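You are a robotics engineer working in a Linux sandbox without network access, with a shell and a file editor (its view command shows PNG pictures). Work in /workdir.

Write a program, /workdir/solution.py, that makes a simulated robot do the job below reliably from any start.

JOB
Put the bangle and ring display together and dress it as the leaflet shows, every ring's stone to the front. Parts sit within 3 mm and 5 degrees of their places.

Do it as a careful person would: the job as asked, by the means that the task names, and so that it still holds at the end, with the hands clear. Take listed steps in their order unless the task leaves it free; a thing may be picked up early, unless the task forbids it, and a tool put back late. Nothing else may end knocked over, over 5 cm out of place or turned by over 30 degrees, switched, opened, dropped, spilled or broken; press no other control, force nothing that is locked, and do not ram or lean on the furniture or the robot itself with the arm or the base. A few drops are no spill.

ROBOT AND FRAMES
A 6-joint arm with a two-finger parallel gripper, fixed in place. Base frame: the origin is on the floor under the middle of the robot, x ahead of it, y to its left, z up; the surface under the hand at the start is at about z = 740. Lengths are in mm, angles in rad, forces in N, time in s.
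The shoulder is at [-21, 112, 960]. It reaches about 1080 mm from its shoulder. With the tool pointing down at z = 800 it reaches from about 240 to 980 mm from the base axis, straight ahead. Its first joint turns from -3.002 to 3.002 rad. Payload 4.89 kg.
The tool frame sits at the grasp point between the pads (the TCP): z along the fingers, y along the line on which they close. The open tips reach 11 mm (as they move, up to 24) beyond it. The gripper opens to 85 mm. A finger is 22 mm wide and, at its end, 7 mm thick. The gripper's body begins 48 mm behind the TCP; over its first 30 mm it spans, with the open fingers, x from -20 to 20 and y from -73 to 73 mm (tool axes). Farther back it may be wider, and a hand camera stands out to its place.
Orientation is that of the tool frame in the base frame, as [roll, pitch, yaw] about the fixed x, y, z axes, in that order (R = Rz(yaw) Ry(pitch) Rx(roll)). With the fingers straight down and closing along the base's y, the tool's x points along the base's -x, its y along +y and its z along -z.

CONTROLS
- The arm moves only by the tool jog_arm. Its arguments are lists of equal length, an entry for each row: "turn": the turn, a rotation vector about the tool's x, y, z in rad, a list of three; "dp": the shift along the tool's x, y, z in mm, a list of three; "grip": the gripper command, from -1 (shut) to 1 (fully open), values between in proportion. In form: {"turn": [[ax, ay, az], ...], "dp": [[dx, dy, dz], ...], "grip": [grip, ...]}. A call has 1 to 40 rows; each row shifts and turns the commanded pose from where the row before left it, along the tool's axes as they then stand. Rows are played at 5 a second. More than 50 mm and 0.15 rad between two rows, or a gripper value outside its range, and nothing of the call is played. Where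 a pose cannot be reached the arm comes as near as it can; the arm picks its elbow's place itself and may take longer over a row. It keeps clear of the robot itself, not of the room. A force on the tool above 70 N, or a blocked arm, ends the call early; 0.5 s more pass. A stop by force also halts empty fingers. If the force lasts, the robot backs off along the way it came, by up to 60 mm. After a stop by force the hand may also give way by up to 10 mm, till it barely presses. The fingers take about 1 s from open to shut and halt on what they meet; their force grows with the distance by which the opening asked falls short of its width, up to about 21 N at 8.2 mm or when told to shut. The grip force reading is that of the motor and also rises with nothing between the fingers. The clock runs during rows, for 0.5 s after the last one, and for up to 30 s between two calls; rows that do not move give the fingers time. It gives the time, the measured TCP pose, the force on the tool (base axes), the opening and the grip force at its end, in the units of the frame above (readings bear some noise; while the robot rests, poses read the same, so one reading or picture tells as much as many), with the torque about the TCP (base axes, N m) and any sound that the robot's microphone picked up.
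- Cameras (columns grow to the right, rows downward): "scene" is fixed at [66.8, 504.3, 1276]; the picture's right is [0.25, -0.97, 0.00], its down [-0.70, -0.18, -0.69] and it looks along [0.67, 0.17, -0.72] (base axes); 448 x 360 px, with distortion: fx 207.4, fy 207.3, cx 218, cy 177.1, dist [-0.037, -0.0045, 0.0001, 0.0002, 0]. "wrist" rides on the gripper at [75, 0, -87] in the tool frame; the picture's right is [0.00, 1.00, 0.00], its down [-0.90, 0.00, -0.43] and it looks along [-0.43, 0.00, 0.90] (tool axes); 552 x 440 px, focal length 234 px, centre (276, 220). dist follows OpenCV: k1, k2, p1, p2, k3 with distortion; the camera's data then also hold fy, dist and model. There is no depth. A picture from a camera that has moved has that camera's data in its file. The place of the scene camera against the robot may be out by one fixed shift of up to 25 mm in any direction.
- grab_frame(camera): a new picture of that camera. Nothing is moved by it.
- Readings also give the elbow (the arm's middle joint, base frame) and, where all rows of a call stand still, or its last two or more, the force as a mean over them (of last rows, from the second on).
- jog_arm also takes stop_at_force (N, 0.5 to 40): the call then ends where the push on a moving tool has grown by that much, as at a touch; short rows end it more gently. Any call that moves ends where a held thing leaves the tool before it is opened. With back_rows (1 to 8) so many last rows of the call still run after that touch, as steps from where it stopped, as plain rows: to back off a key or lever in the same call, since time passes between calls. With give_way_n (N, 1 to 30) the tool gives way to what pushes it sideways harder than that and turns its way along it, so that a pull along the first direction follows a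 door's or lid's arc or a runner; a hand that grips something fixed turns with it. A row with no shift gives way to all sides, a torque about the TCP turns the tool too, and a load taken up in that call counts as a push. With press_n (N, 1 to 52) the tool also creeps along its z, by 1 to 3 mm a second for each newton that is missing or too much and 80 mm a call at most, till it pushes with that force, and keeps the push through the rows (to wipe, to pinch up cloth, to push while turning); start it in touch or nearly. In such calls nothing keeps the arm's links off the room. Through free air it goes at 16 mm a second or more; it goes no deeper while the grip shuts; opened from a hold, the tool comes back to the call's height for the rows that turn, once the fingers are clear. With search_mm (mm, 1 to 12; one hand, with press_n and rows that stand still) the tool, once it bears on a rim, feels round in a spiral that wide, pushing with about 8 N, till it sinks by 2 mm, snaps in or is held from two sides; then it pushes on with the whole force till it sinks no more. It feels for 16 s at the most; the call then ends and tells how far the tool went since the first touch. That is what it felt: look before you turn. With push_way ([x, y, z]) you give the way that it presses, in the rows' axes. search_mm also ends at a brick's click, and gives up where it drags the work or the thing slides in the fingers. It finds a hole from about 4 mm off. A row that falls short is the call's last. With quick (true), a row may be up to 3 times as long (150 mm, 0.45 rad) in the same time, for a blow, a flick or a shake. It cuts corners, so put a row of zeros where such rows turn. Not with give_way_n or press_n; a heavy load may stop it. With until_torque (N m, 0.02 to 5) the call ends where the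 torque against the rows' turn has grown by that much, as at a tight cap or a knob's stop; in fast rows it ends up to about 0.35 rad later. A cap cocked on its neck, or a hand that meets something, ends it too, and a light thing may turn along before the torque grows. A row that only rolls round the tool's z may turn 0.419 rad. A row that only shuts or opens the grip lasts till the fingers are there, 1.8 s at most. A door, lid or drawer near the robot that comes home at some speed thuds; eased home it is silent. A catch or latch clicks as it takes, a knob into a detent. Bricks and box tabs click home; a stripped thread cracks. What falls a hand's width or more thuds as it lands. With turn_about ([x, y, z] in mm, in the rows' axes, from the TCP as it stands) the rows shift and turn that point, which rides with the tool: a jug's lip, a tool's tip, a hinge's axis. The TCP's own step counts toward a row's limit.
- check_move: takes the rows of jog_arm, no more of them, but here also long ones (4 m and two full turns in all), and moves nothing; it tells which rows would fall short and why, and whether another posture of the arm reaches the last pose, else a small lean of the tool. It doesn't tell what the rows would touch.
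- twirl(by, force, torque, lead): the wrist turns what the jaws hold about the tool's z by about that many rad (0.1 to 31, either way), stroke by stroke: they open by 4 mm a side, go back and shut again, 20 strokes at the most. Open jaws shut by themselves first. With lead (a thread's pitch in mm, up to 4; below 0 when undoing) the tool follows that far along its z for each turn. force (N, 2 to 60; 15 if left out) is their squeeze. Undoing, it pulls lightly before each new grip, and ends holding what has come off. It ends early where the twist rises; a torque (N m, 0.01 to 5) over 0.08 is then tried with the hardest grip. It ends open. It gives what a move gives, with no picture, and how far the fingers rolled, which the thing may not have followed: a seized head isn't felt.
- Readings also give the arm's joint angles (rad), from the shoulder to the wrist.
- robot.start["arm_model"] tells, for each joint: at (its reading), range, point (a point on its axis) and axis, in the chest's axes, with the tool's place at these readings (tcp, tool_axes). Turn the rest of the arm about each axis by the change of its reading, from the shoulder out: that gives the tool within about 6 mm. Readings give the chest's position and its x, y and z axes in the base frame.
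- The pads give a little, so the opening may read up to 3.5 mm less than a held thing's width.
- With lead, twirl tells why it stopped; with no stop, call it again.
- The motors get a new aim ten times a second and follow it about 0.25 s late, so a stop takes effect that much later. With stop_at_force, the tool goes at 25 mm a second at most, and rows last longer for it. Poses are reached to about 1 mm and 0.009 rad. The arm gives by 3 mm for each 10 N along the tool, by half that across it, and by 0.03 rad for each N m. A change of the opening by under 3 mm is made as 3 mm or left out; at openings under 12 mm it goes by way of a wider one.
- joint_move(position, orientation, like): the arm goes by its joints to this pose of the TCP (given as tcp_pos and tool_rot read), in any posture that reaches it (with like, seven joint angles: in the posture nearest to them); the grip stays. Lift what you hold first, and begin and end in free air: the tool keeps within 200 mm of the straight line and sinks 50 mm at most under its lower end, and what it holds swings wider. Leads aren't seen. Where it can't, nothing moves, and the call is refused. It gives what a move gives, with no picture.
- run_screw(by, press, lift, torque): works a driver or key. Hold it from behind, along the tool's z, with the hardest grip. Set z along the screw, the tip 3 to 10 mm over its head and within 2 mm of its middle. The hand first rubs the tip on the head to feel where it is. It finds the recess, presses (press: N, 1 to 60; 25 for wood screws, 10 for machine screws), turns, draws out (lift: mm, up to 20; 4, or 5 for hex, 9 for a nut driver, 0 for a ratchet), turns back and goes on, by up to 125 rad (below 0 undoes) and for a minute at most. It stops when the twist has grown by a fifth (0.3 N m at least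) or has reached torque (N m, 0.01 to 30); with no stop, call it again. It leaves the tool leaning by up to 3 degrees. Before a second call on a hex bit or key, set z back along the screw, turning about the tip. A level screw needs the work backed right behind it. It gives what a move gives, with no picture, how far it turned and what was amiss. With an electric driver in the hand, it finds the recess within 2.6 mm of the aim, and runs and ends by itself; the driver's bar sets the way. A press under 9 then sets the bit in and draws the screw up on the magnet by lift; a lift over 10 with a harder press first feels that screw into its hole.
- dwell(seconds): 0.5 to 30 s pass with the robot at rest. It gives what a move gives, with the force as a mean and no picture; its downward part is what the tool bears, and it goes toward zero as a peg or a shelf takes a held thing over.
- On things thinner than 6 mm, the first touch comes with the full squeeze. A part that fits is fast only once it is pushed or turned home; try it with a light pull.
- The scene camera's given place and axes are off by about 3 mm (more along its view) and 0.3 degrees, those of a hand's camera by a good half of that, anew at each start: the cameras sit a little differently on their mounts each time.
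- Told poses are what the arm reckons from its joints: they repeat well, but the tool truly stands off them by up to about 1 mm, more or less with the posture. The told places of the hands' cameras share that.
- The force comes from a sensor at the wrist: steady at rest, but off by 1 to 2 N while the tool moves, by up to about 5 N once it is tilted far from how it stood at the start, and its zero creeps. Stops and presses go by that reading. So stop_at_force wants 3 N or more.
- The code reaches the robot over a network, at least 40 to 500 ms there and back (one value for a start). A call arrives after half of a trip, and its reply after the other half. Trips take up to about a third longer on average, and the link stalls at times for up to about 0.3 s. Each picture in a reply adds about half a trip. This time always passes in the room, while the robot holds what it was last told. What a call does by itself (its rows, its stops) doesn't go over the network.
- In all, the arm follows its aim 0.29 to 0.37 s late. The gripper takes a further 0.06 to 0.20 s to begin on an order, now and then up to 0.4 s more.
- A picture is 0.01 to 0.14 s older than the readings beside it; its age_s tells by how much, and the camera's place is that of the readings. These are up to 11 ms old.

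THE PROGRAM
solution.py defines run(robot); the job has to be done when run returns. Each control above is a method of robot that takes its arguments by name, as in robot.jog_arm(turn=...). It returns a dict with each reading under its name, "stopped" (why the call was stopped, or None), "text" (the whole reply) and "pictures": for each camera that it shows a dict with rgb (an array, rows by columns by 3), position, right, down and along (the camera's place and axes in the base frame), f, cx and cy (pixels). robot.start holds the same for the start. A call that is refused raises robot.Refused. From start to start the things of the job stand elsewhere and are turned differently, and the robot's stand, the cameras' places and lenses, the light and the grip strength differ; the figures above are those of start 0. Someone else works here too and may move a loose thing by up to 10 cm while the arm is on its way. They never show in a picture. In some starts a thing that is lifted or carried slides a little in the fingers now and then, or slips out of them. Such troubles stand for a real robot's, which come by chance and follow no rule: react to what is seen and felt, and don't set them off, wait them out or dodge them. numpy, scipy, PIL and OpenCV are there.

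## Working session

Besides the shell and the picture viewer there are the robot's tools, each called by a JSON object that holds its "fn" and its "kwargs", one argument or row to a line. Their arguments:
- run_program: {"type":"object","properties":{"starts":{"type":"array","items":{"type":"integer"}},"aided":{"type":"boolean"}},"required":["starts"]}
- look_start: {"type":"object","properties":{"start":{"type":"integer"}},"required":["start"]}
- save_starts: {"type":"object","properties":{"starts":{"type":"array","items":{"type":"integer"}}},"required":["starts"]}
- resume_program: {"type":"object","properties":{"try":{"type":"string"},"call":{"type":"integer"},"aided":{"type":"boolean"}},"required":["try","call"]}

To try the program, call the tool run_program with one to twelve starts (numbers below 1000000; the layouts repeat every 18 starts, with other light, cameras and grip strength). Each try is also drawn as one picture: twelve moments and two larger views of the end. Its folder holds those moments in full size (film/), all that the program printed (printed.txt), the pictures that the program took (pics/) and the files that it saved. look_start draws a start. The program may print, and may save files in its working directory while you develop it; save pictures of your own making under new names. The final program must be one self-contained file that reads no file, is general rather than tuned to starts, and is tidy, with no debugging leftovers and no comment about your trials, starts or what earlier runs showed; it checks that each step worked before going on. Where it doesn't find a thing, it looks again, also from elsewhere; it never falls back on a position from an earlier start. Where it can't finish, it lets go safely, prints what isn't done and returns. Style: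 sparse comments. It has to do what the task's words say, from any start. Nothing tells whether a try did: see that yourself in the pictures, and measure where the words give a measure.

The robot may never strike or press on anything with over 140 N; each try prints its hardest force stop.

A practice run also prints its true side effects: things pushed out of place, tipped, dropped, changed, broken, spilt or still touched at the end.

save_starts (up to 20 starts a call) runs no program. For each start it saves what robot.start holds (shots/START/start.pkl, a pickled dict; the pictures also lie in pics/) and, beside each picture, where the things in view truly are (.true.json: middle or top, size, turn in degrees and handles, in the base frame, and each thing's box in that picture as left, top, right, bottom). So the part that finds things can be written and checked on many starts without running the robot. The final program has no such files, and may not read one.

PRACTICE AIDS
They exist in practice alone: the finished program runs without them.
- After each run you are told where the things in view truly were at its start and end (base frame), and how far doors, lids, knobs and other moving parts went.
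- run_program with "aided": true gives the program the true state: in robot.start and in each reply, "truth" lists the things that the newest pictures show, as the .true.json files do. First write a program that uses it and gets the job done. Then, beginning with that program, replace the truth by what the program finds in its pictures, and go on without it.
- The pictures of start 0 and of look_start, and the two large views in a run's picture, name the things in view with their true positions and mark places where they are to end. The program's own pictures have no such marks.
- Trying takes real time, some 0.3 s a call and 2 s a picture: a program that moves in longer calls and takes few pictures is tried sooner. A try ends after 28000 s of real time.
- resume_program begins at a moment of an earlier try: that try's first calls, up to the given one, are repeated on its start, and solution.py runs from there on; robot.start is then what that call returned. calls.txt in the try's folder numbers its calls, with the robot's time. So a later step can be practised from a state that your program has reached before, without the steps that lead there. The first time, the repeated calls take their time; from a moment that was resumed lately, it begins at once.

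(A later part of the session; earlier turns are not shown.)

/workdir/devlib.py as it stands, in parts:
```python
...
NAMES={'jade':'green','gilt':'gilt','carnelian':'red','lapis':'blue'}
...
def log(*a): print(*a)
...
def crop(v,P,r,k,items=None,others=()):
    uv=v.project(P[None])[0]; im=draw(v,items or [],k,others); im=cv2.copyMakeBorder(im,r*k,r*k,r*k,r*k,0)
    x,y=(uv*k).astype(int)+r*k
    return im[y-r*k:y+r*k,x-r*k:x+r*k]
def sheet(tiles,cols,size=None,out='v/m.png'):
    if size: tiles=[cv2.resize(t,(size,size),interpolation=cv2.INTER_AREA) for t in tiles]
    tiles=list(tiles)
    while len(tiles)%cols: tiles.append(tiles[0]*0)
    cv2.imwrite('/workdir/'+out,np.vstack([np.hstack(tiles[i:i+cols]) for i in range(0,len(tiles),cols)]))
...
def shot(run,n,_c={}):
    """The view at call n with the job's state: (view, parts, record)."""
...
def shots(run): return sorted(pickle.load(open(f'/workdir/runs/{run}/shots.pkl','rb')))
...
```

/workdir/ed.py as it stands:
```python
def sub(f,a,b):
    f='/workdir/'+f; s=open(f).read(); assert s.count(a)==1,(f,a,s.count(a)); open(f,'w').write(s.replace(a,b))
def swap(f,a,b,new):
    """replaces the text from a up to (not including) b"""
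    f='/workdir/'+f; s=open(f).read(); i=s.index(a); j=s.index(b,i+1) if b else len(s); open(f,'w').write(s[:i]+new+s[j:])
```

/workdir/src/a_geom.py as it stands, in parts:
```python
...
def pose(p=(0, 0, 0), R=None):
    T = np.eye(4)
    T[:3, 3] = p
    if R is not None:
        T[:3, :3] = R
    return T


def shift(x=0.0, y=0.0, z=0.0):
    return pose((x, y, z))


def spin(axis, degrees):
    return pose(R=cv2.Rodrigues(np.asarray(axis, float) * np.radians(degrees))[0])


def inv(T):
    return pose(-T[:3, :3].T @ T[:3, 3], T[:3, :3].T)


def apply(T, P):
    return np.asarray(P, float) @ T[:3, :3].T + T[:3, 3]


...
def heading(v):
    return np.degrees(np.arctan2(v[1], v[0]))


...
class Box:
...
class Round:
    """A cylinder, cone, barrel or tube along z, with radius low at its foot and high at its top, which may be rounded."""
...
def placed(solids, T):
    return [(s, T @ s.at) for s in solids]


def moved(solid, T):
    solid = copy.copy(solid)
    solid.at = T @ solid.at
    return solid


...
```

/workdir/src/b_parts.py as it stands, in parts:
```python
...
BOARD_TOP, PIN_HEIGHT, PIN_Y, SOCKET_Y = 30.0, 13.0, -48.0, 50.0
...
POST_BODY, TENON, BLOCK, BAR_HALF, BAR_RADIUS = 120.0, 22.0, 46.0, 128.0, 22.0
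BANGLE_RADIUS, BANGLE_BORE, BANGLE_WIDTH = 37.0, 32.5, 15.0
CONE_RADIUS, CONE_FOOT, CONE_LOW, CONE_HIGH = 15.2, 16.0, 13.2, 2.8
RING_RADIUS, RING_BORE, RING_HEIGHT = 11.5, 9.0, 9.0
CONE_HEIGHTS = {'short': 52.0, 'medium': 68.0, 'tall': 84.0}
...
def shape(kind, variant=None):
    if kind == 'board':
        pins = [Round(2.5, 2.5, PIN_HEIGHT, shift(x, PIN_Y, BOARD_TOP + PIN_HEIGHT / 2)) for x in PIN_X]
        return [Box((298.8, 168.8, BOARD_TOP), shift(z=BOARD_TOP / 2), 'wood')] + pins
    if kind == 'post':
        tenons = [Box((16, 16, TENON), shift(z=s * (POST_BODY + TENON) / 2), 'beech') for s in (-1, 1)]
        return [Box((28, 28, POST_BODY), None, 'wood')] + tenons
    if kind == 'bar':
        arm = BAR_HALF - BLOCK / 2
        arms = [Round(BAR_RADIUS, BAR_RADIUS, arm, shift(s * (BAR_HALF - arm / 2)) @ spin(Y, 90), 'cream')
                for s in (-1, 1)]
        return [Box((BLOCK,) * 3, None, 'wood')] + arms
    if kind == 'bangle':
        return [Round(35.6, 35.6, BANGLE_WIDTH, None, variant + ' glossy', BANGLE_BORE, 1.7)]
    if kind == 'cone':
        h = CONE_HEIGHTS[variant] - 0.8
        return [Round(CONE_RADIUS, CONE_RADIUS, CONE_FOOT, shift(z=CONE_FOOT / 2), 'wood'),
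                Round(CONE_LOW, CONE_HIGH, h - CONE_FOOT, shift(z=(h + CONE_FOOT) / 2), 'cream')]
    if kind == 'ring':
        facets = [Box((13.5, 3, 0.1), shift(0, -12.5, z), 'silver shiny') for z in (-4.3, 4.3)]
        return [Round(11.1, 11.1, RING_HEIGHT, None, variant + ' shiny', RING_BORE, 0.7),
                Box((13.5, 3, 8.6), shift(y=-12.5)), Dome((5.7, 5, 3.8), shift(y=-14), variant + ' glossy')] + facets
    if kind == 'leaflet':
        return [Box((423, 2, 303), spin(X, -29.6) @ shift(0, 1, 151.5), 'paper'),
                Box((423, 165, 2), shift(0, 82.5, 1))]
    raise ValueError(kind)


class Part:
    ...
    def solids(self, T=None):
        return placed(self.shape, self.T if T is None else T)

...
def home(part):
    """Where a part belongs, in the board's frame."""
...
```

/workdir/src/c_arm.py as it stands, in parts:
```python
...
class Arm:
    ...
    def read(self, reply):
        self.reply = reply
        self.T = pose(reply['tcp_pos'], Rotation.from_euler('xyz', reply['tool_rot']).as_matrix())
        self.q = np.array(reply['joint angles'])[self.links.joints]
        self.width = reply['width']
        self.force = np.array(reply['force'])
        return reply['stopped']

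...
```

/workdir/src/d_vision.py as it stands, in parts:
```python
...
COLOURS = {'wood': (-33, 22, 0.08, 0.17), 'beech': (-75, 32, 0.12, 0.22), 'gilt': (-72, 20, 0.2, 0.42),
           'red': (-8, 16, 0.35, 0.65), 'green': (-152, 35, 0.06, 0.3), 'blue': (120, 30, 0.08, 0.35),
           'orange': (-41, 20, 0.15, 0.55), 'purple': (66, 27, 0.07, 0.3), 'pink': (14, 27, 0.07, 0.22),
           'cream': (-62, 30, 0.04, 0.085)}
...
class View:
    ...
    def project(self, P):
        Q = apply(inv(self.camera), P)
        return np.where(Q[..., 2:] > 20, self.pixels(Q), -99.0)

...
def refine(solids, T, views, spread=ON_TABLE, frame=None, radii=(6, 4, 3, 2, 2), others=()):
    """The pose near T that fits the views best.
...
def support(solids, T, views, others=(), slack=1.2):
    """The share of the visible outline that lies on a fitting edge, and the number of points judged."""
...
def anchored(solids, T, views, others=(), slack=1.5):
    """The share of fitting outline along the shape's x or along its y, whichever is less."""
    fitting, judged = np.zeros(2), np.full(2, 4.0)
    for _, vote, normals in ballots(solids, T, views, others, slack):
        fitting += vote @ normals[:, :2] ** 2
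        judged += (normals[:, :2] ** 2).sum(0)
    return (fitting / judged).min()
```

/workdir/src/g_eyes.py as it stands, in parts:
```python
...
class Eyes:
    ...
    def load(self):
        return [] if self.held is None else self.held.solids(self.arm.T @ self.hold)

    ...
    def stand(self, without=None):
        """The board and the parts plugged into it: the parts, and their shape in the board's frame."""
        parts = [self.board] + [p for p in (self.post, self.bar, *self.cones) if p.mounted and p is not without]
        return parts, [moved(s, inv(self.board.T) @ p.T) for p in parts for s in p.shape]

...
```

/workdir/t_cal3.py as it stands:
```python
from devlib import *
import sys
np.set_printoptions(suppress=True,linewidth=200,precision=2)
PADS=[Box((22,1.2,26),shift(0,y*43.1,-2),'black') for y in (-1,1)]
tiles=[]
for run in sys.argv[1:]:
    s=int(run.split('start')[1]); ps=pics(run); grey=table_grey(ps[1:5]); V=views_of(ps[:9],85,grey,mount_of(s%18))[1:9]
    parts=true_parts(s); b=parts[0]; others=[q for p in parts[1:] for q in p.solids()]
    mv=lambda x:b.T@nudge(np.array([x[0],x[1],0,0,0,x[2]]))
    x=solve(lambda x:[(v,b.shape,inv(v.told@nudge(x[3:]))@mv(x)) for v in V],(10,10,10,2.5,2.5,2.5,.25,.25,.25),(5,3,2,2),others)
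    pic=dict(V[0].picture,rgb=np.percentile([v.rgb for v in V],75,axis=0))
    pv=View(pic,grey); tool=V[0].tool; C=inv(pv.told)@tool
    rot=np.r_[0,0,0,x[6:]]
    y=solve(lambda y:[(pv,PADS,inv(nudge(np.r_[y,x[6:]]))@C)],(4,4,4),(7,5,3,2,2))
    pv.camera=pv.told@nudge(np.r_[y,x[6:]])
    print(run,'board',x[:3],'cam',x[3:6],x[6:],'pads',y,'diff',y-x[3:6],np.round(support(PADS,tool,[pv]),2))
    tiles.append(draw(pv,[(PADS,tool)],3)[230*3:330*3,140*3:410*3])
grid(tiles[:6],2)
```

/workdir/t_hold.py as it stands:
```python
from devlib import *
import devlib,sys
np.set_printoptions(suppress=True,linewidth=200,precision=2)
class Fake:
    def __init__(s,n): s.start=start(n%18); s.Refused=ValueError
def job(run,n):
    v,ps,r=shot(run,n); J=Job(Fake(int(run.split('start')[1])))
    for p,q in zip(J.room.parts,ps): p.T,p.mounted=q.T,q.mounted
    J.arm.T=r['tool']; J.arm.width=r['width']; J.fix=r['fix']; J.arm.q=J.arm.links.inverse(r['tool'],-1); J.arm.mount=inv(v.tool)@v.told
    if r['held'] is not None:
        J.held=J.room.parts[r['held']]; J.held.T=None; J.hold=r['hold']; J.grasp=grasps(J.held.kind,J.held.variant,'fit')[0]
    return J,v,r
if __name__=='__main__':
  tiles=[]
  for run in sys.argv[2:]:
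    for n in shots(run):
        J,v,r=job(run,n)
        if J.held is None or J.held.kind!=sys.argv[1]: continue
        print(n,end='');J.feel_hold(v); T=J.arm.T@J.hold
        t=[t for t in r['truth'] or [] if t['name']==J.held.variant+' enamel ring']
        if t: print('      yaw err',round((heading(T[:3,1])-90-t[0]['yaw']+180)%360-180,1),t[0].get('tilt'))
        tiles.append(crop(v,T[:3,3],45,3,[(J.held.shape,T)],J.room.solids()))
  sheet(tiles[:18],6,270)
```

```bash
cd /workdir && cat > /tmp/e8.py <<'EOF'
import sys; sys.path.insert(0,'/workdir')
from ed import *
f='src/b_parts.py'
sub(f,"Box((298.8, 168.8, BOARD_TOP), shift(z=BOARD_TOP / 2), 'wood')","Box((300, 170, BOARD_TOP), shift(z=BOARD_TOP / 2), 'wood', 1.5)")
sub(f,"/ 2), 'beech') for","/ 2), 'beech', 1.0) for")
sub(f,"None, 'wood')] + tenons","None, 'wood', 1.5)] + tenons")
sub(f,"""shift(s * (BAR_HALF - arm / 2)) @ spin(Y, 90), 'cream')
                for s in (-1, 1)]
        return [Box((BLOCK,) * 3, None, 'wood')] + arms""","""spin(Y, turn) @ shift(z=BAR_HALF - arm / 2), 'cream', rounding=7.0)
                for turn in (-90, 90)]
        return [Box((BLOCK,) * 3, None, 'wood', 2.5)] + arms""")
EOF
python /tmp/e8.py; python t_cal3.py 007_start0 007_start4 007_start5 007_start7 007_start10 007_start12 007_start13 007_start17 | sed 's/.*diff//' | tr '\n' ' '; cat > t_round2.py <<'EOF'
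from devlib import *
np.set_printoptions(suppress=True,linewidth=200,precision=2)
def cone(v,R=15.2,foot=16,rf=0,low=13.2,high=2.8,dh=-.8,rt=0):
    h=CONE_HEIGHTS[v]+dh
    return [Round(R,R,foot,shift(z=foot/2),'wood',rounding=rf),Round(low,high,h-foot,shift(z=(h+foot)/2),'cream',rounding=rt)]
data=[]
for run in ('013_start13','012_start3'):
    S=shots(run); lg=open(f'runs/{run}/log.txt').read().split('\n')
    for a,b in zip(lg,lg[1:]+['']):
        pass
    n=None
    for l in lg:
        if l.startswith('#'): n=int(l[1:])
        m=re.match(r' sight (\w+) cone (\S+)',l)
        if m and float(m.group(2))>.5:
            v,ps,r=shot(run,n); c=[p for p in ps if p.kind=='cone' and p.variant==m.group(1) and p.T is not None]
            p=min(c,key=lambda p:np.linalg.norm(v.project(p.T[None,:3,3])-(276,220)))
            data.append((v,p,[s for q in ps[1:] if q is not p and q.T is not None for s in q.solids()]))
print(len(data)); data=data[::2]+data[1::6]
def score(**k):
    return np.mean([support(cone(p.variant,**k),refine(cone(p.variant,**k),p.T,[v],(3,3,0,0,0,0),others=o,radii=(3,2)),[v],o,0.6)[0] for v,p,o in data]).round(3)
best=dict(R=15.2,foot=16,rf=0,low=13.2,high=2.8,dh=-.8,rt=0); s=score(**best); print(s)
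for it in range(2):
  for k,d in (('rf',1),('R',.2),('foot',1),('low',.25),('high',.25),('dh',.5),('rt',.7)):
    for sg in (1,-1):
        while True:
            t=dict(best); t[k]+=sg*d
            if t[k]<0 and k!='dh': break
            u=score(**t)
            if u>s: best,s=t,u
            else: break
print(best,s)
tiles=[crop(v,p.T[:3,3]+(0,0,20),50,3,[(cone(p.variant,**best),refine(cone(p.variant,**best),p.T,[v],(3,3,0,0,0,0),others=o))],o) for v,p,o in data[:12]]
sheet(tiles,6,300)
EOF
python t_round2.py
```

```text
 [-0.09 -0.62  0.43] [  0.69 131.  ]  [-0.01 -0.47  0.87] [  0.68 140.  ]  [ 0.29 -0.72  0.15] [  0.68 128.  ]  [0.05 0.2  0.07] [  0.69 139.  ]  [-0.26 -0.38 -0.1 ] [  0.69 130.  ]  [ 1.02 -1.29  0.02] [  0.7 132. ]  [0.64 0.06 0.75] [  0.68 138.  ]  [-0.3   0.95  0.39] [  0.67 139.  ] 29
0.732
{'R': 15.399999999999999, 'foot': 17, 'rf': 0, 'low': 12.95, 'high': 3.05, 'dh': -1.3, 'rt': 0} 0.797
```

View /workdir/v/m.png

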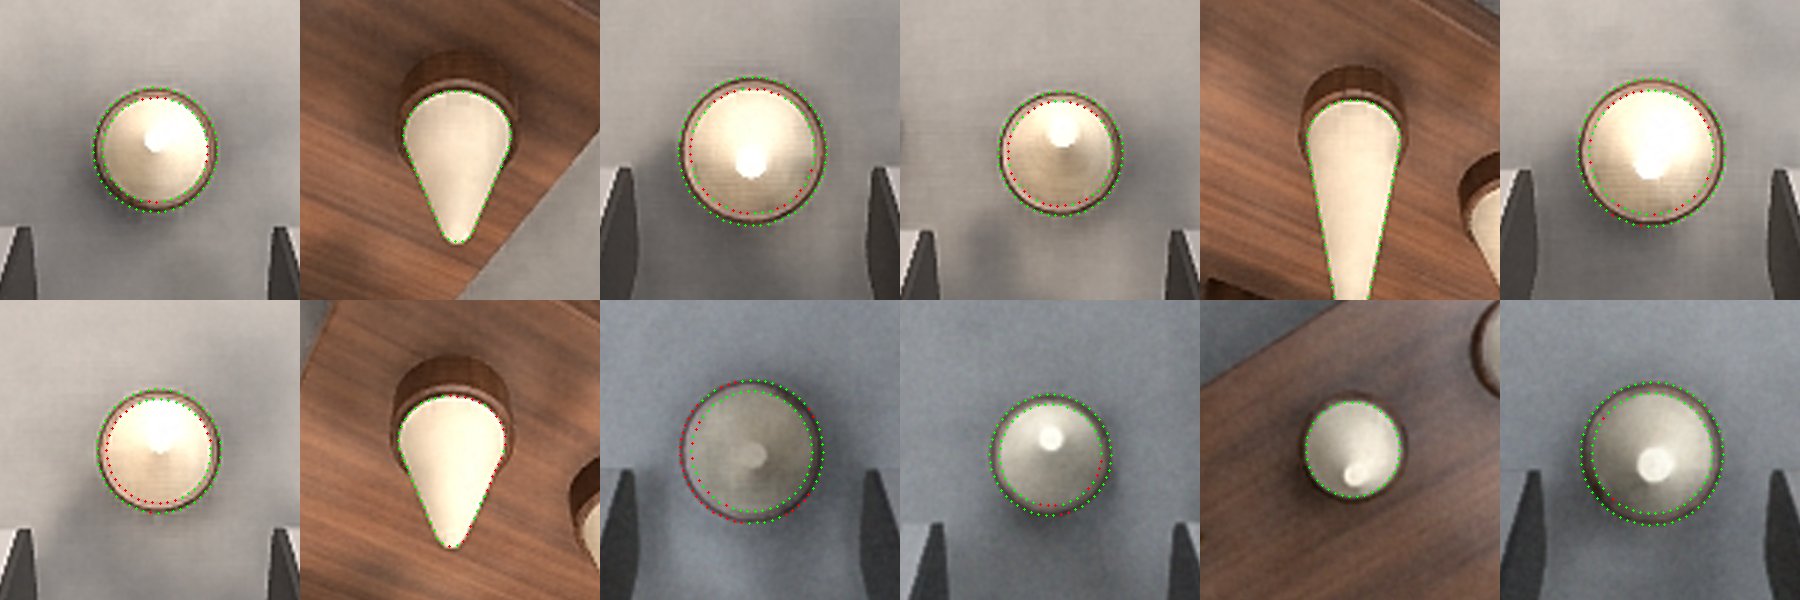

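```bash
cd /workdir && sed -i 's/CONE_RADIUS, CONE_FOOT, CONE_LOW, CONE_HIGH = 15.2, 16.0, 13.2, 2.8/CONE_RADIUS, CONE_FOOT, CONE_LOW, CONE_HIGH = 15.4, 16.5, 13.0, 3.0/; s/CONE_HEIGHTS\[variant\] - 0.8/CONE_HEIGHTS[variant] - 1/' src/b_parts.py && cat > t_al2.py <<'EOF'
from t_hold import *
from collections import defaultdict
res=defaultdict(list)
SOCK=[Box((17.4,17.4,.1),shift(0,50,30.1),'black shiny')]
COLOURS['black']=(0,1,5,6)
for run in sys.argv[1:]:
    S=shots(run); V=[shot(run,n)[0] for n in S[:8]]; b0=shot(run,S[9])[1]
    B=refine(b0[1].shape,b0[1].T,V,(3,3,0,0,0,1),others=[s for p in b0[2:] if p.T is not None for s in p.solids()])
    n=None; lg=open(f'runs/{run}/log.txt').read().split('\n'); last=None
    for i,l in enumerate(lg):
        if l.startswith('#'): n=int(l[1:])
        if not l.startswith(' align') or run=='013_start0' and n>222: continue
        J,v,r=job(run,n); D=B@inv(J.board.T)
        for p in J.room.parts:
            if p.T is not None and (p.mounted or p is J.board): p.T=D@p.T
        part=J.held
        if part is None:
            m=re.match(r' sight (.*?) [\d.]+ ',lg[i+1])
            if not m: continue
            part=min((p for p in J.kit if str(p)==m.group(1) and p.T is not None and p.mounted),key=lambda p:np.linalg.norm(v.project(p.T[None,:3,3])-(276,200)))
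        point=(J.arm.T@J.hold if J.held else part.T)[:3,3]
        if part.kind=='post': point=apply(B,(0,50,30))
        parts,solids=J.stand(part); others=J.room.solids(parts)+J.load()
        key=part.kind+(' held' if J.held else ' seen')
        def go(name,sol,spread,oth=others):
            T=refine(sol,B,[v],spread,pose(point,B[:3,:3]),(6,4,3,2),oth)
            res[key,name].append([*(apply(inv(B)@T@inv(B),point)-apply(inv(B),point)),anchored(sol,T,[v],oth)])
        go('3dof',solids,(2,2,0,0,0,.3)); go('6dof',solids,(2,2,1,.2,.2,.3))
        if part.kind=='bangle': go('bar',[moved(s,inv(B)@J.bar.T) for s in J.bar.shape],(2,2,0,0,0,.5),J.room.solids([J.bar])+J.load())
        if part.kind=='ring': 
            cs=[c for c in J.cones]; go('cones',[moved(s,inv(B)@c.T) for c in cs for s in c.shape],(2,2,0,0,0,.3),J.room.solids(cs)+J.load())
for k,r in res.items():
    r=np.array(r); print(*k,len(r),'rms',np.sqrt((r[:,:3]**2).mean(0)),'max',np.abs(r[:,:3]).max(0),'anch',np.round([r[:,3].min(),np.median(r[:,3])],2))
EOF
python t_al2.py 013_start0 013_start13 012_start3
```

```text
post held 3dof 11 rms [0.99 1.04 0.  ] max [1.6  1.95 0.  ] anch [0.   0.51]
post held 6dof 11 rms [0.57 1.24 0.49] max [0.9  2.36 0.75] anch [0.   0.55]
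post seen 3dof 4 rms [1.07 0.43 0.  ] max [1.64 0.75 0.  ] anch [0.88 0.93]
post seen 6dof 4 rms [1.05 0.43 0.7 ] max [1.58 0.72 0.79] anch [0.89 0.93]
bar held 3dof 5 rms [0.41 0.85 0.  ] max [0.76 1.36 0.  ] anch [0.8  0.88]
bar held 6dof 5 rms [0.29 0.59 0.1 ] max [0.55 0.92 0.16] anch [0.81 0.89]
bar seen 3dof 5 rms [0.48 0.99 0.  ] max [0.61 1.4  0.  ] anch [0.9  0.94]
bar seen 6dof 5 rms [0.53 0.82 0.52] max [0.73 1.14 0.74] anch [0.89 0.93]
bangle held 3dof 22 rms [1.02 1.06 0.  ] max [2.24 1.6  0.  ] anch [0.27 0.7 ]
bangle held 6dof 22 rms [1.2  1.25 0.57] max [1.96 2.13 1.45] anch [0.31 0.7 ]
bangle held bar 22 rms [1.49 1.2  0.  ] max [3.71 2.04 0.  ] anch [0.06 0.34]
bangle seen 3dof 13 rms [1.58 0.69 0.  ] max [3.93 1.14 0.  ] anch [0.41 0.81]
bangle seen 6dof 13 rms [1.8  0.68 0.71] max [3.85 1.05 1.72] anch [0.67 0.81]
bangle seen bar 13 rms [2.02 0.71 0.  ] max [4.71 1.14 0.  ] anch [0.62 0.75]
cone held 3dof 11 rms [1.21 0.69 0.  ] max [1.75 1.03 0.  ] anch [0.71 0.86]
cone held 6dof 11 rms [0.96 0.76 0.95] max [1.46 1.77 1.44] anch [0.85 0.9 ]
cone seen 3dof 10 rms [0.7  0.38 0.  ] max [1.26 0.91 0.  ] anch [0.77 0.87]
cone seen 6dof 10 rms [0.57 0.32 1.15] max [0.72 0.81 1.58] anch [0.81 0.87]
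ring held 3dof 13 rms [0.66 0.31 0.  ] max [1.01 0.6  0.  ] anch [0.73 0.83]
ring held 6dof 13 rms [0.62 0.58 1.03] max [0.88 1.15 1.52] anch [0.72 0.85]
ring held cones 13 rms [0.7  0.32 0.  ] max [1.03 1.02 0.  ] anch [0.74 0.83]
ring seen 3dof 18 rms [0.73 0.24 0.  ] max [1.14 0.49 0.  ] anch [0.68 0.8 ]
ring seen 6dof 18 rms [0.73 0.45 1.14] max [1.29 0.89 1.44] anch [0.71 0.84]
ring seen cones 18 rms [0.72 0.29 0.  ] max [1.18 0.54 0.  ] anch [0.59 0.75]
```

```bash
cd /workdir && cat > /tmp/d.py <<'EOF'
import sys; sys.path.insert(0,'/workdir')
from t_hold import *
run='013_start13'
S=shots(run); V=[shot(run,n)[0] for n in S[:8]]; b0=shot(run,S[9])[1]
B=refine(b0[1].shape,b0[1].T,V,(3,3,0,0,0,1),others=[s for p in b0[2:] if p.T is not None for s in p.solids()]); print(B[:3,3],heading(B[:3,0]))
ims=[]
for n,c in ((255,'gilt'),(273,'gilt'),(314,'red'),(364,'green'),(382,'green'),(422,'blue')):
    n=min(S,key=lambda k:abs(k-n)); J,v,r=job(run,n); p=J.bangles[c]; bar=B@home(J.bar)
    oth=[s for q in J.bangles.values() if q.T is not None for s in q.solids()]
    T=refine(J.bar.shape,bar,[v],(2,2,2,0,0,.5),pose(p.T[:3,3],B[:3,:3]),others=oth)
    G=refine(p.shape,p.T,[v],(8,1,1,0,4,4),pose(p.T[:3,3],B[:3,:3]),others=placed(J.bar.shape,T))
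    t=[t for t in r['truth'] if t['name'].startswith({v:k for k,v in NAMES.items()}[c])][0]; tb=[t for t in r['truth'] if t['name']=='bangle bar'][0]
    print(n,c,'bar seen',apply(inv(B),T[:3,3]),'true',apply(inv(B),tb['centre']),'bangle seen',apply(inv(B),G[:3,3]),'true',apply(inv(B),t['centre']),J.arm.q)
EOF
python /tmp/d.py
```

```text
[445.68 469.61 740.  ] -132.61013375401075
255 gilt bar seen [ -1.06  49.05 173.43] true [ -1.26  49.54 173.  ] bangle seen [-54.01  48.54 164.01] true [-54.34  49.64 163.  ] [0.52 0.51 1.27 1.65 1.45 0.73]
273 gilt bar seen [ -1.34  49.34 173.39] true [ -1.26  49.54 173.  ] bangle seen [-55.53  49.47 163.18] true [-55.75  49.7  163.  ] [0.57 0.42 1.43 1.85 1.57 1.32]
314 red bar seen [ -0.76  49.05 173.39] true [ -1.26  49.54 173.  ] bangle seen [ 52.28  48.53 162.66] true [ 51.81  49.45 162.  ] [0.46 0.26 1.63 1.75 1.46 0.67]
364 green bar seen [ -1.96  49.38 172.68] true [ -1.26  49.54 173.  ] bangle seen [-96.32  49.4  162.5 ] true [-95.38  49.93 161.  ] [0.53 0.62 1.1  1.59 1.45 0.75]
382 green bar seen [ -1.74  49.89 172.57] true [ -1.94  50.28 173.  ] bangle seen [-100.32   48.43  161.89] true [-100.35   49.43  161.  ] [0.59 0.52 1.27 1.79 1.57 1.33]
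422 blue bar seen [ -0.45  49.13 173.15] true [ -0.53  50.22 173.  ] bangle seen [ 96.07  49.16 162.47] true [ 96.41  49.71 162.  ] [0.44 0.17 1.75 1.77 1.46 0.65]
```

```bash
cd /workdir && sed -i "s/^        if part.kind=='ring': $/        if part.kind=='bangle': go('barz',[moved(s,inv(B)@J.bar.T) for s in J.bar.shape],(2,2,2,0,0,.5),J.room.solids([J.bar])+J.load()); print(run[4:],n,key,(inv(B)@J.bar.T)[:3,3],*[np.array(res[key,k][-1])[[0,1,3]] for k in ('3dof','6dof','barz')])\n&/" t_al2.py && python t_al2.py 013_start0 013_start13 | grep ^start
```

```text
start0 158 bangle held [ -0.  50. 173.] [ 0.43 -0.17  0.73] [ 0.6  -1.12  0.74] [-2.67 -0.37  0.23]
start0 160 bangle held [ -0.  50. 173.] [ 0.   -0.05  0.75] [-0.69 -0.6   0.79] [-2.77  0.    0.61]
start0 176 bangle held [ -0.  50. 173.] [-1.05 -0.48  0.53] [-1.15 -0.59  0.55] [-1.63  0.57  0.31]
start0 182 bangle seen [ -0.  50. 173.] [-1.06 -0.83  0.54] [-3.62 -0.82  0.67] [-4.72 -0.94  0.76]
start0 194 bangle seen [ -0.  50. 173.] [-3.93 -0.53  0.41] [-3.85 -0.66  0.82] [-3.91 -0.54  0.63]
start0 206 bangle held [ -0.  50. 173.] [0.23 0.03 0.84] [0.19 0.   0.84] [0.22 0.04 0.73]
start0 212 bangle seen [ -0.  50. 173.] [-0.29 -0.04  0.92] [-0.25 -0.04  0.96] [-0.19 -0.06  0.95]
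start13 221 bangle held [  0.  50. 173.] [-1.13 -0.79  0.77] [-1.67 -1.14  0.76] [ 0.53 -0.95  0.07]
start13 223 bangle held [  0.  50. 173.] [-0.81 -1.21  0.6 ] [-1.44 -1.22  0.61] [ 1.42 -1.15  0.09]
start13 240 bangle held [  0.  50. 173.] [-1.46 -1.32  0.58] [-1.53 -1.35  0.63] [-1.57 -1.33  0.54]
start13 247 bangle held [ -0.  50. 173.] [-1.52 -1.14  0.49] [-1.58 -1.16  0.51] [-1.59 -1.13  0.47]
start13 249 bangle held [ -0.  50. 173.] [-0.76 -1.34  0.45] [-0.77 -1.14  0.42] [-0.75 -0.84  0.43]
start13 255 bangle seen [ -0.  50. 173.] [-0.93 -1.06  0.91] [-1.04 -1.05  0.91] [-1.04 -1.03  0.89]
start13 267 bangle held [ -0.  50. 173.] [-0.77 -1.05  0.82] [-0.67 -1.01  0.81] [-0.74 -1.04  0.65]
start13 273 bangle seen [ -0.  50. 173.] [-1.39 -0.76  0.89] [-1.37 -0.78  0.88] [-1.32 -0.86  0.83]
start13 286 bangle held [ -0.  50. 173.] [-0.67 -1.    0.77] [-1.34 -1.31  0.78] [ 0.54 -1.32  0.07]
start13 288 bangle held [ -0.  50. 173.] [-0.46 -0.93  0.69] [-0.78 -1.23  0.7 ] [ 0.65 -1.02  0.23]
start13 308 bangle held [ -0.  50. 173.] [ 0.06 -1.36  0.71] [-0.21 -1.33  0.71] [-0.2  -1.26  0.66]
start13 314 bangle seen [ -0.  50. 173.] [-0.66 -1.03  0.91] [-0.74 -1.02  0.92] [-0.8  -1.01  0.88]
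start13 326 bangle held [ -0.  50. 173.] [-0.91 -1.12  0.76] [-1.55 -1.36  0.79] [ 1.91 -1.42  0.09]
start13 328 bangle held [ -0.  50. 173.] [-0.72 -1.23  0.76] [-0.93 -1.6   0.76] [ 1.01 -1.51  0.31]
start13 349 bangle held [ -0.  50. 173.] [-1.4  -1.26  0.62] [-1.54 -1.34  0.63] [-1.54 -1.31  0.56]
start13 356 bangle held [ -0.  50. 173.] [-1.78 -1.45  0.57] [-1.8  -1.48  0.63] [-1.8  -1.46  0.6 ]
start13 358 bangle held [ -0.  50. 173.] [-0.43 -1.1   0.27] [-0.15 -0.98  0.31] [-0.4  -0.89  0.35]
start13 364 bangle seen [ -0.  50. 173.] [-1.84 -1.14  0.81] [-1.99 -0.88  0.81] [-1.99 -0.75  0.73]
start13 376 bangle held [ -0.  50. 173.] [-0.52 -0.96  0.77] [-0.45 -1.02  0.75] [-0.53 -1.01  0.64]
start13 382 bangle seen [ -0.  50. 173.] [-1.97 -0.71  0.82] [-1.7  -0.62  0.81] [-1.72 -0.68  0.7 ]
start13 394 bangle held [ -0.  50. 173.] [-0.91 -0.82  0.73] [-1.96 -0.66  0.75] [ 1.23 -1.55  0.12]
start13 396 bangle held [ -0.  50. 173.] [-0.77 -1.    0.58] [-0.89 -2.13  0.6 ] [ 0.36 -1.47  0.12]
start13 416 bangle held [ -0.  50. 173.] [-2.24 -1.6   0.51] [-1.63 -1.94  0.56] [-1.06 -1.2   0.44]
start13 422 bangle seen [ -0.  50. 173.] [-0.52 -0.39  0.87] [-0.47 -0.37  0.87] [-0.45 -0.39  0.77]
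start13 691 bangle seen [ -0.  50. 173.] [-1.07 -0.51  0.76] [-1.   -0.65  0.77] [-0.97 -0.73  0.67]
start13 693 bangle seen [ -0.  50. 173.] [-1.01 -0.05  0.74] [-0.82 -0.04  0.76] [-0.81 -0.05  0.72]
start13 695 bangle seen [ -0.  50. 173.] [-1.35 -0.55  0.76] [-1.08 -0.59  0.77] [-1.04 -0.68  0.67]
start13 697 bangle seen [ -0.  50. 173.] [-0.93  0.14  0.78] [-0.65  0.13  0.78] [-0.58  0.11  0.7 ]
```

```bash
cd /workdir && ls && wc -l src/*.py
```

```text
base.py
devlib.py
ed.py
h_aided.py
h_full.py
h_log.py
h_rings.py
h_s2.py
h_survey.py
leaf.pkl
lg.sh
mkresume.py
mont.py
pics
rect.py
runs
shots
solution.py
src
src_old1
src_old2
start0
t_al.py
t_al2.py
t_cal.py
t_cal2.py
t_cal3.py
t_col.py
t_dim.py
t_find.py
t_find2.py
t_fit.py
t_hand.py
t_hold.py
t_kin.py
t_leaf.py
t_map.py
t_plan.py
t_ring.py
t_ring2.py
t_round.py
t_round2.py
t_show.py
t_surv.py
t_v1.py
util.py
v
  218 src/a_geom.py
  109 src/b_parts.py
  263 src/c_arm.py
  311 src/d_vision.py
  119 src/e_find.py
  164 src/f_plan.py
  316 src/g_eyes.py
  230 src/h_hands.py
  207 src/i_job.py
   10 src/j_run.py
 1947 total
```

```bash
cd /workdir && cat src/a_geom.py src/b_parts.py
```

```text
"""Builds the bangle and ring display and dresses it as its leaflet shows."""
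import copy
import itertools
from contextlib import contextmanager, suppress
from functools import lru_cache

import cv2
import numpy as np
from scipy.spatial.transform import Rotation

TABLE = 740.0
X, Y, Z = np.eye(3)


class Trouble(Exception):
    """A step did not work out."""


# ---------------------------------------------------------------- geometry

def unit(v):
    return np.asarray(v, float) / np.linalg.norm(v)


def pose(p=(0, 0, 0), R=None):
    T = np.eye(4)
    T[:3, 3] = p
    if R is not None:
        T[:3, :3] = R
    return T


def shift(x=0.0, y=0.0, z=0.0):
    return pose((x, y, z))


def spin(axis, degrees):
    return pose(R=cv2.Rodrigues(np.asarray(axis, float) * np.radians(degrees))[0])


def inv(T):
    return pose(-T[:3, :3].T @ T[:3, 3], T[:3, :3].T)


def apply(T, P):
    return np.asarray(P, float) @ T[:3, :3].T + T[:3, 3]


def rotvec(R):
    return Rotation.from_matrix(R[:3, :3]).as_rotvec()


def angle(a, b):
    return np.degrees(np.arccos(np.clip(unit(a) @ unit(b), -1, 1)))


def apart(A, B):
    return np.linalg.norm(A[:3, 3] - B[:3, 3])


def heading(v):
    return np.degrees(np.arctan2(v[1], v[0]))


def flat(x, y, yaw, z=0.0):
    return shift(x, y, TABLE + z) @ spin(Z, yaw)


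def blend(A, B, t):
    turn = Rotation.from_rotvec(t * rotvec(inv(A) @ B)).as_matrix()
    return pose(A[:3, 3] + t * (B[:3, 3] - A[:3, 3]), A[:3, :3] @ turn)


def circle(radius, z, n=32):
    a = np.arange(n) * 2 * np.pi / n
    return np.stack([radius * np.cos(a), radius * np.sin(a), np.full(n, float(z))], 1)


class Box:
    def __init__(self, size, at=None, colour=None, rounding=0.0):
        self.half, self.rounding = np.array(size, float) / 2, rounding
        self.at = np.eye(4) if at is None else at
        self.colour = colour
        bulges = [unit(v) * rounding for v in itertools.product((0, 1), repeat=3) if any(v)] if rounding else [0]
        self.corners = np.array([signs * (self.half - rounding + bulge)
                                 for signs in itertools.product((-1, 1), repeat=3) for bulge in bulges])
        self.reach = np.linalg.norm(self.half)

    def distance(self, P):
        d = np.abs(P) - self.half + self.rounding
        return np.linalg.norm(np.maximum(d, 0), axis=-1) + np.minimum(d.max(-1), 0) - self.rounding

    def skin(self, step):
        axes = [np.linspace(-h, h, int(np.ceil(2 * h / step)) + 1) for h in self.half]
        P = np.stack(np.meshgrid(*axes), -1).reshape(-1, 3)
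        return P[self.distance(P) > -1e-6]


class Dome(Box):
    """Half an egg with these semi-axes, bulging towards -y."""

    def __init__(self, axes, at, colour):
        super().__init__(2 * np.array(axes), at, colour)
        hoops = np.vstack([circle(np.cos(a), -np.sin(a), 20) for a in np.linspace(0, 1.4, 6)])
        self.corners = hoops[:, (0, 2, 1)] * self.half

    def distance(self, P):
        return np.maximum((np.linalg.norm(P / self.half, axis=-1) - 1) * self.half.min(), P[..., 1])

    def skin(self, step):
        return self.corners[::7]


class Round:
    """A cylinder, cone, barrel or tube along z, with radius low at its foot and high at its top, which may be rounded."""

    def __init__(self, low, high, length, at=None, colour=None, bore=0.0, belly=0.0, rounding=0.0):
        self.low, self.high, self.h, self.bore, self.belly = low, high, length / 2, bore, belly
        self.at = np.eye(4) if at is None else at
        self.colour = colour
        levels = np.linspace(-self.h, self.h, 5 if belly else 2)
        hoops = [(self.radius(z), z) for z in levels]
        if rounding:
            hoops[-1:] = [(high - rounding * (1 - np.cos(a)), self.h - rounding * (1 - np.sin(a)))
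                          for a in np.linspace(0, np.pi / 2, 5)]
        self.corners = np.vstack([circle(r, z) for r, z in hoops])
        self.reach = np.hypot(max(low, high) + belly, self.h)

    def radius(self, z):
        t = np.clip(z / self.h, -1, 1)
        return self.low + (self.high - self.low) * (t + 1) / 2 + self.belly * (1 - t * t)

    def distance(self, P):
        r = np.hypot(P[..., 0], P[..., 1])
        side = r - self.radius(P[..., 2])
        if self.bore:
            side = np.maximum(side, self.bore - r)
        end = np.abs(P[..., 2]) - self.h
        outside = np.hypot(np.maximum(side, 0), np.maximum(end, 0))
        return outside + np.minimum(np.maximum(side, end), 0)

    def skin(self, step):
        levels = np.linspace(-self.h, self.h, int(np.ceil(2 * self.h / step)) + 1)
        hoops = [(self.radius(z), z) for z in levels]
        for z in (-self.h, self.h):
            hoops += [(r, z) for r in np.arange(self.bore, self.radius(z), step)]
        return np.vstack([circle(r, z, int(2 * np.pi * r / step) + 3) for r, z in hoops])


def skin(solids, step):
    return np.vstack([apply(s.at, s.skin(step)) for s in solids])


def placed(solids, T):
    return [(s, T @ s.at) for s in solids]


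def moved(solid, T):
    solid = copy.copy(solid)
    solid.at = T @ solid.at
    return solid


def distance(solids, P, far=60.0):
    """Distance of each point from the nearest of the placed solids, capped at far."""
    d = np.full(len(P), far)
    low, high = P.min(0), P.max(0)
    for s, T in solids:
        c = T[:3, 3]
        if np.linalg.norm(np.maximum(np.maximum(low - c, c - high), 0)) < s.reach + far:
            d = np.minimum(d, s.distance((P - c) @ T[:3, :3]))
    return d


# ---------------------------------------------------------------- the hand

def tip(width):
    """How far the finger tips reach beyond the TCP."""
    return float(np.interp(width, (0, 21, 30, 47, 60, 74, 85), (24, 24, 23.4, 21.3, 18.6, 15, 11)))


def link(a, b, depth, thickness):
    """A finger link between two (y, z) points."""
    a, b = np.array([0, *a]), np.array([0, *b])
    along = unit(b - a)
    at = pose((a + b) / 2, np.array([X, np.cross(along, X), along]).T)
    return Box((depth, thickness, np.linalg.norm(b - a) + thickness * 0.7), at)


@lru_cache(None)
def hand(width):
    y, z = width / 2, tip(width)
    knee = (53 + 0.14 * width, -58 - 0.32 * width)
    finger = [Box((22, 7, 38), shift(0, y + 3.5, z - 19)),
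              link((y + 7, z - 19), (y + 24, z - 50), 14, 9),
              link((y + 7, z - 40), (y + 24, z - 51), 27, 12),
              link((y + 8, z - 44), (13, -78), 39, 13),
              link((y + 25, z - 51), knee, 27, 13),
              link((31, -84), knee, 20, 13)]
    mirrored = [Box(2 * s.half, spin(Z, 180) @ s.at) for s in finger]
    return finger + mirrored + [Box((40, 44, 14), shift(z=-55)),
                                Box((40, 76, 20), shift(z=-70)),
                                Round(39, 39, 88, shift(z=-126)),
                                Box((26, 40, 44), shift(-46, 0, -97)),
                                Box((44, 14, 14), shift(54, 0, -109) @ spin(Y, -25.5)),
                                Box((28, 40, 26), shift(80, 0, -97) @ spin(Y, -25.5))]


OPEN_PADS = [Box((22, 1.2, 26), shift(0, y, -2), 'black') for y in (-43.1, 43.1)]


@lru_cache(None)
def hand_skin(width):
    """Points on the hand, and the room that each should be given."""
    solids = hand(width)
    room = [0, 1, 2, 2, 3, 3] * 2 + [2, 3, 4, 5, 5, 6]
    points = [skin([s], 6 + 1.5 * r) for s, r in zip(solids, room)]
    return np.vstack(points), np.concatenate([np.full(len(p), r) for p, r in zip(points, room)])


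# ---------------------------------------------------------------- the kit
# Board axes: x along the row of pins, y towards the socket, so the front is -y.

BOARD_TOP, PIN_HEIGHT, PIN_Y, SOCKET_Y = 30.0, 13.0, -48.0, 50.0
PIN_X = (-112.0, -56.0, 0.0, 56.0, 112.0)
POST_BODY, TENON, BLOCK, BAR_HALF, BAR_RADIUS = 120.0, 22.0, 46.0, 128.0, 22.0
BANGLE_RADIUS, BANGLE_BORE, BANGLE_WIDTH = 37.0, 32.5, 15.0
CONE_RADIUS, CONE_FOOT, CONE_LOW, CONE_HIGH = 15.4, 16.5, 13.0, 3.0
RING_RADIUS, RING_BORE, RING_HEIGHT = 11.5, 9.0, 9.0
CONE_HEIGHTS = {'short': 52.0, 'medium': 68.0, 'tall': 84.0}

# What the leaflet shows, in its order: places along the bar, and the pins from the left.
BANGLE_STEPS = ({'gilt': -54.0, 'red': 54.0}, {'green': -97.0, 'blue': 97.0})
CONE_ROW = ('short', 'medium', 'tall', 'medium', 'short')
RING_STEPS = (('orange', 'blue'), ('purple',), ('green', 'pink'))
RING_ROW = sum(RING_STEPS, ())


@lru_cache(None)
def shape(kind, variant=None):
    if kind == 'board':
        pins = [Round(2.5, 2.5, PIN_HEIGHT, shift(x, PIN_Y, BOARD_TOP + PIN_HEIGHT / 2)) for x in PIN_X]
        return [Box((300, 170, BOARD_TOP), shift(z=BOARD_TOP / 2), 'wood', 1.5)] + pins
    if kind == 'post':
        tenons = [Box((16, 16, TENON), shift(z=s * (POST_BODY + TENON) / 2), 'beech', 1.0) for s in (-1, 1)]
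        return [Box((28, 28, POST_BODY), None, 'wood', 1.5)] + tenons
    if kind == 'bar':
        arm = BAR_HALF - BLOCK / 2
        arms = [Round(BAR_RADIUS, BAR_RADIUS, arm, spin(Y, turn) @ shift(z=BAR_HALF - arm / 2), 'cream', rounding=7.0)
                for turn in (-90, 90)]
        return [Box((BLOCK,) * 3, None, 'wood', 2.5)] + arms
    if kind == 'bangle':
        return [Round(35.6, 35.6, BANGLE_WIDTH, None, variant + ' glossy', BANGLE_BORE, 1.7)]
    if kind == 'cone':
        h = CONE_HEIGHTS[variant] - 1
        return [Round(CONE_RADIUS, CONE_RADIUS, CONE_FOOT, shift(z=CONE_FOOT / 2), 'wood'),
                Round(CONE_LOW, CONE_HIGH, h - CONE_FOOT, shift(z=(h + CONE_FOOT) / 2), 'cream')]
    if kind == 'ring':
        facets = [Box((13.5, 3, 0.1), shift(0, -12.5, z), 'silver shiny') for z in (-4.3, 4.3)]
        return [Round(11.1, 11.1, RING_HEIGHT, None, variant + ' shiny', RING_BORE, 0.7),
                Box((13.5, 3, 8.6), shift(y=-12.5)), Dome((5.7, 5, 3.8), shift(y=-14), variant + ' glossy')] + facets
    if kind == 'leaflet':
        return [Box((423, 2, 303), spin(X, -29.6) @ shift(0, 1, 151.5), 'paper'),
                Box((423, 165, 2), shift(0, 82.5, 1))]
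    raise ValueError(kind)


class Part:
    def __init__(self, kind, variant=None, T=None, pin=None):
        self.kind, self.variant, self.T, self.pin = kind, variant, T, pin
        self.shape = shape(kind, variant)
        self.mounted = False
        self.last = None

    def __str__(self):
        return f'{self.variant} {self.kind}' if self.variant else self.kind

    def solids(self, T=None):
        return placed(self.shape, self.T if T is None else T)

    @property
    def skin(self):
        return part_skin(self.kind, self.variant)


@lru_cache(None)
def part_skin(kind, variant):
    return skin(shape(kind, variant), 5 if kind in ('ring', 'cone') else 8)


@lru_cache(None)
def symmetries(kind):
    """The turns that leave a part looking the same."""
    yaws = {'post': 90, 'bar': 180, 'bangle': 15, 'cone': 15}.get(kind, 360)
    flips = (0, 180) if kind in ('post', 'bangle', 'ring') else (0,)
    return [spin(Y, flip) @ spin(Z, yaw) for flip in flips for yaw in range(0, 360, yaws)]


def home(part):
    """Where a part belongs, in the board's frame."""
    bar = shift(0, SOCKET_Y, BOARD_TOP + POST_BODY + BLOCK / 2)
    if part.kind == 'post':
        return shift(0, SOCKET_Y, BOARD_TOP + POST_BODY / 2)
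    if part.kind == 'bar':
        return bar
    if part.kind == 'bangle':
        return on_bar({**BANGLE_STEPS[0], **BANGLE_STEPS[1]}[part.variant])
    if part.kind == 'cone':
        return shift(PIN_X[part.pin], PIN_Y, BOARD_TOP)
    return on_cone(part.pin)


def on_cone(pin):
    """A ring seated on the cone of this pin, in the board's frame."""
    rise = (CONE_HEIGHTS[CONE_ROW[pin]] - CONE_FOOT) * (CONE_LOW - RING_BORE) / (CONE_LOW - CONE_HIGH)
    return shift(PIN_X[pin], PIN_Y, BOARD_TOP + CONE_FOOT + rise + RING_HEIGHT / 2 - 1.2)


def on_bar(x):
    """A bangle hanging from the bar, in the board's frame."""
    return shift(x, SOCKET_Y, BOARD_TOP + POST_BODY + BLOCK / 2 + BAR_RADIUS - BANGLE_BORE) @ spin(Y, 90)


def near(part, T, tolerance):
    """Whether the part stands at T, to within tolerance at every point."""
    P = np.array([(0, 0, 0), (0, 0, 37.0)]) if part.kind in ('bangle', 'cone') else part.skin
    return np.linalg.norm(apply(part.T, P) - apply(T, P), axis=1).max() < tolerance
```

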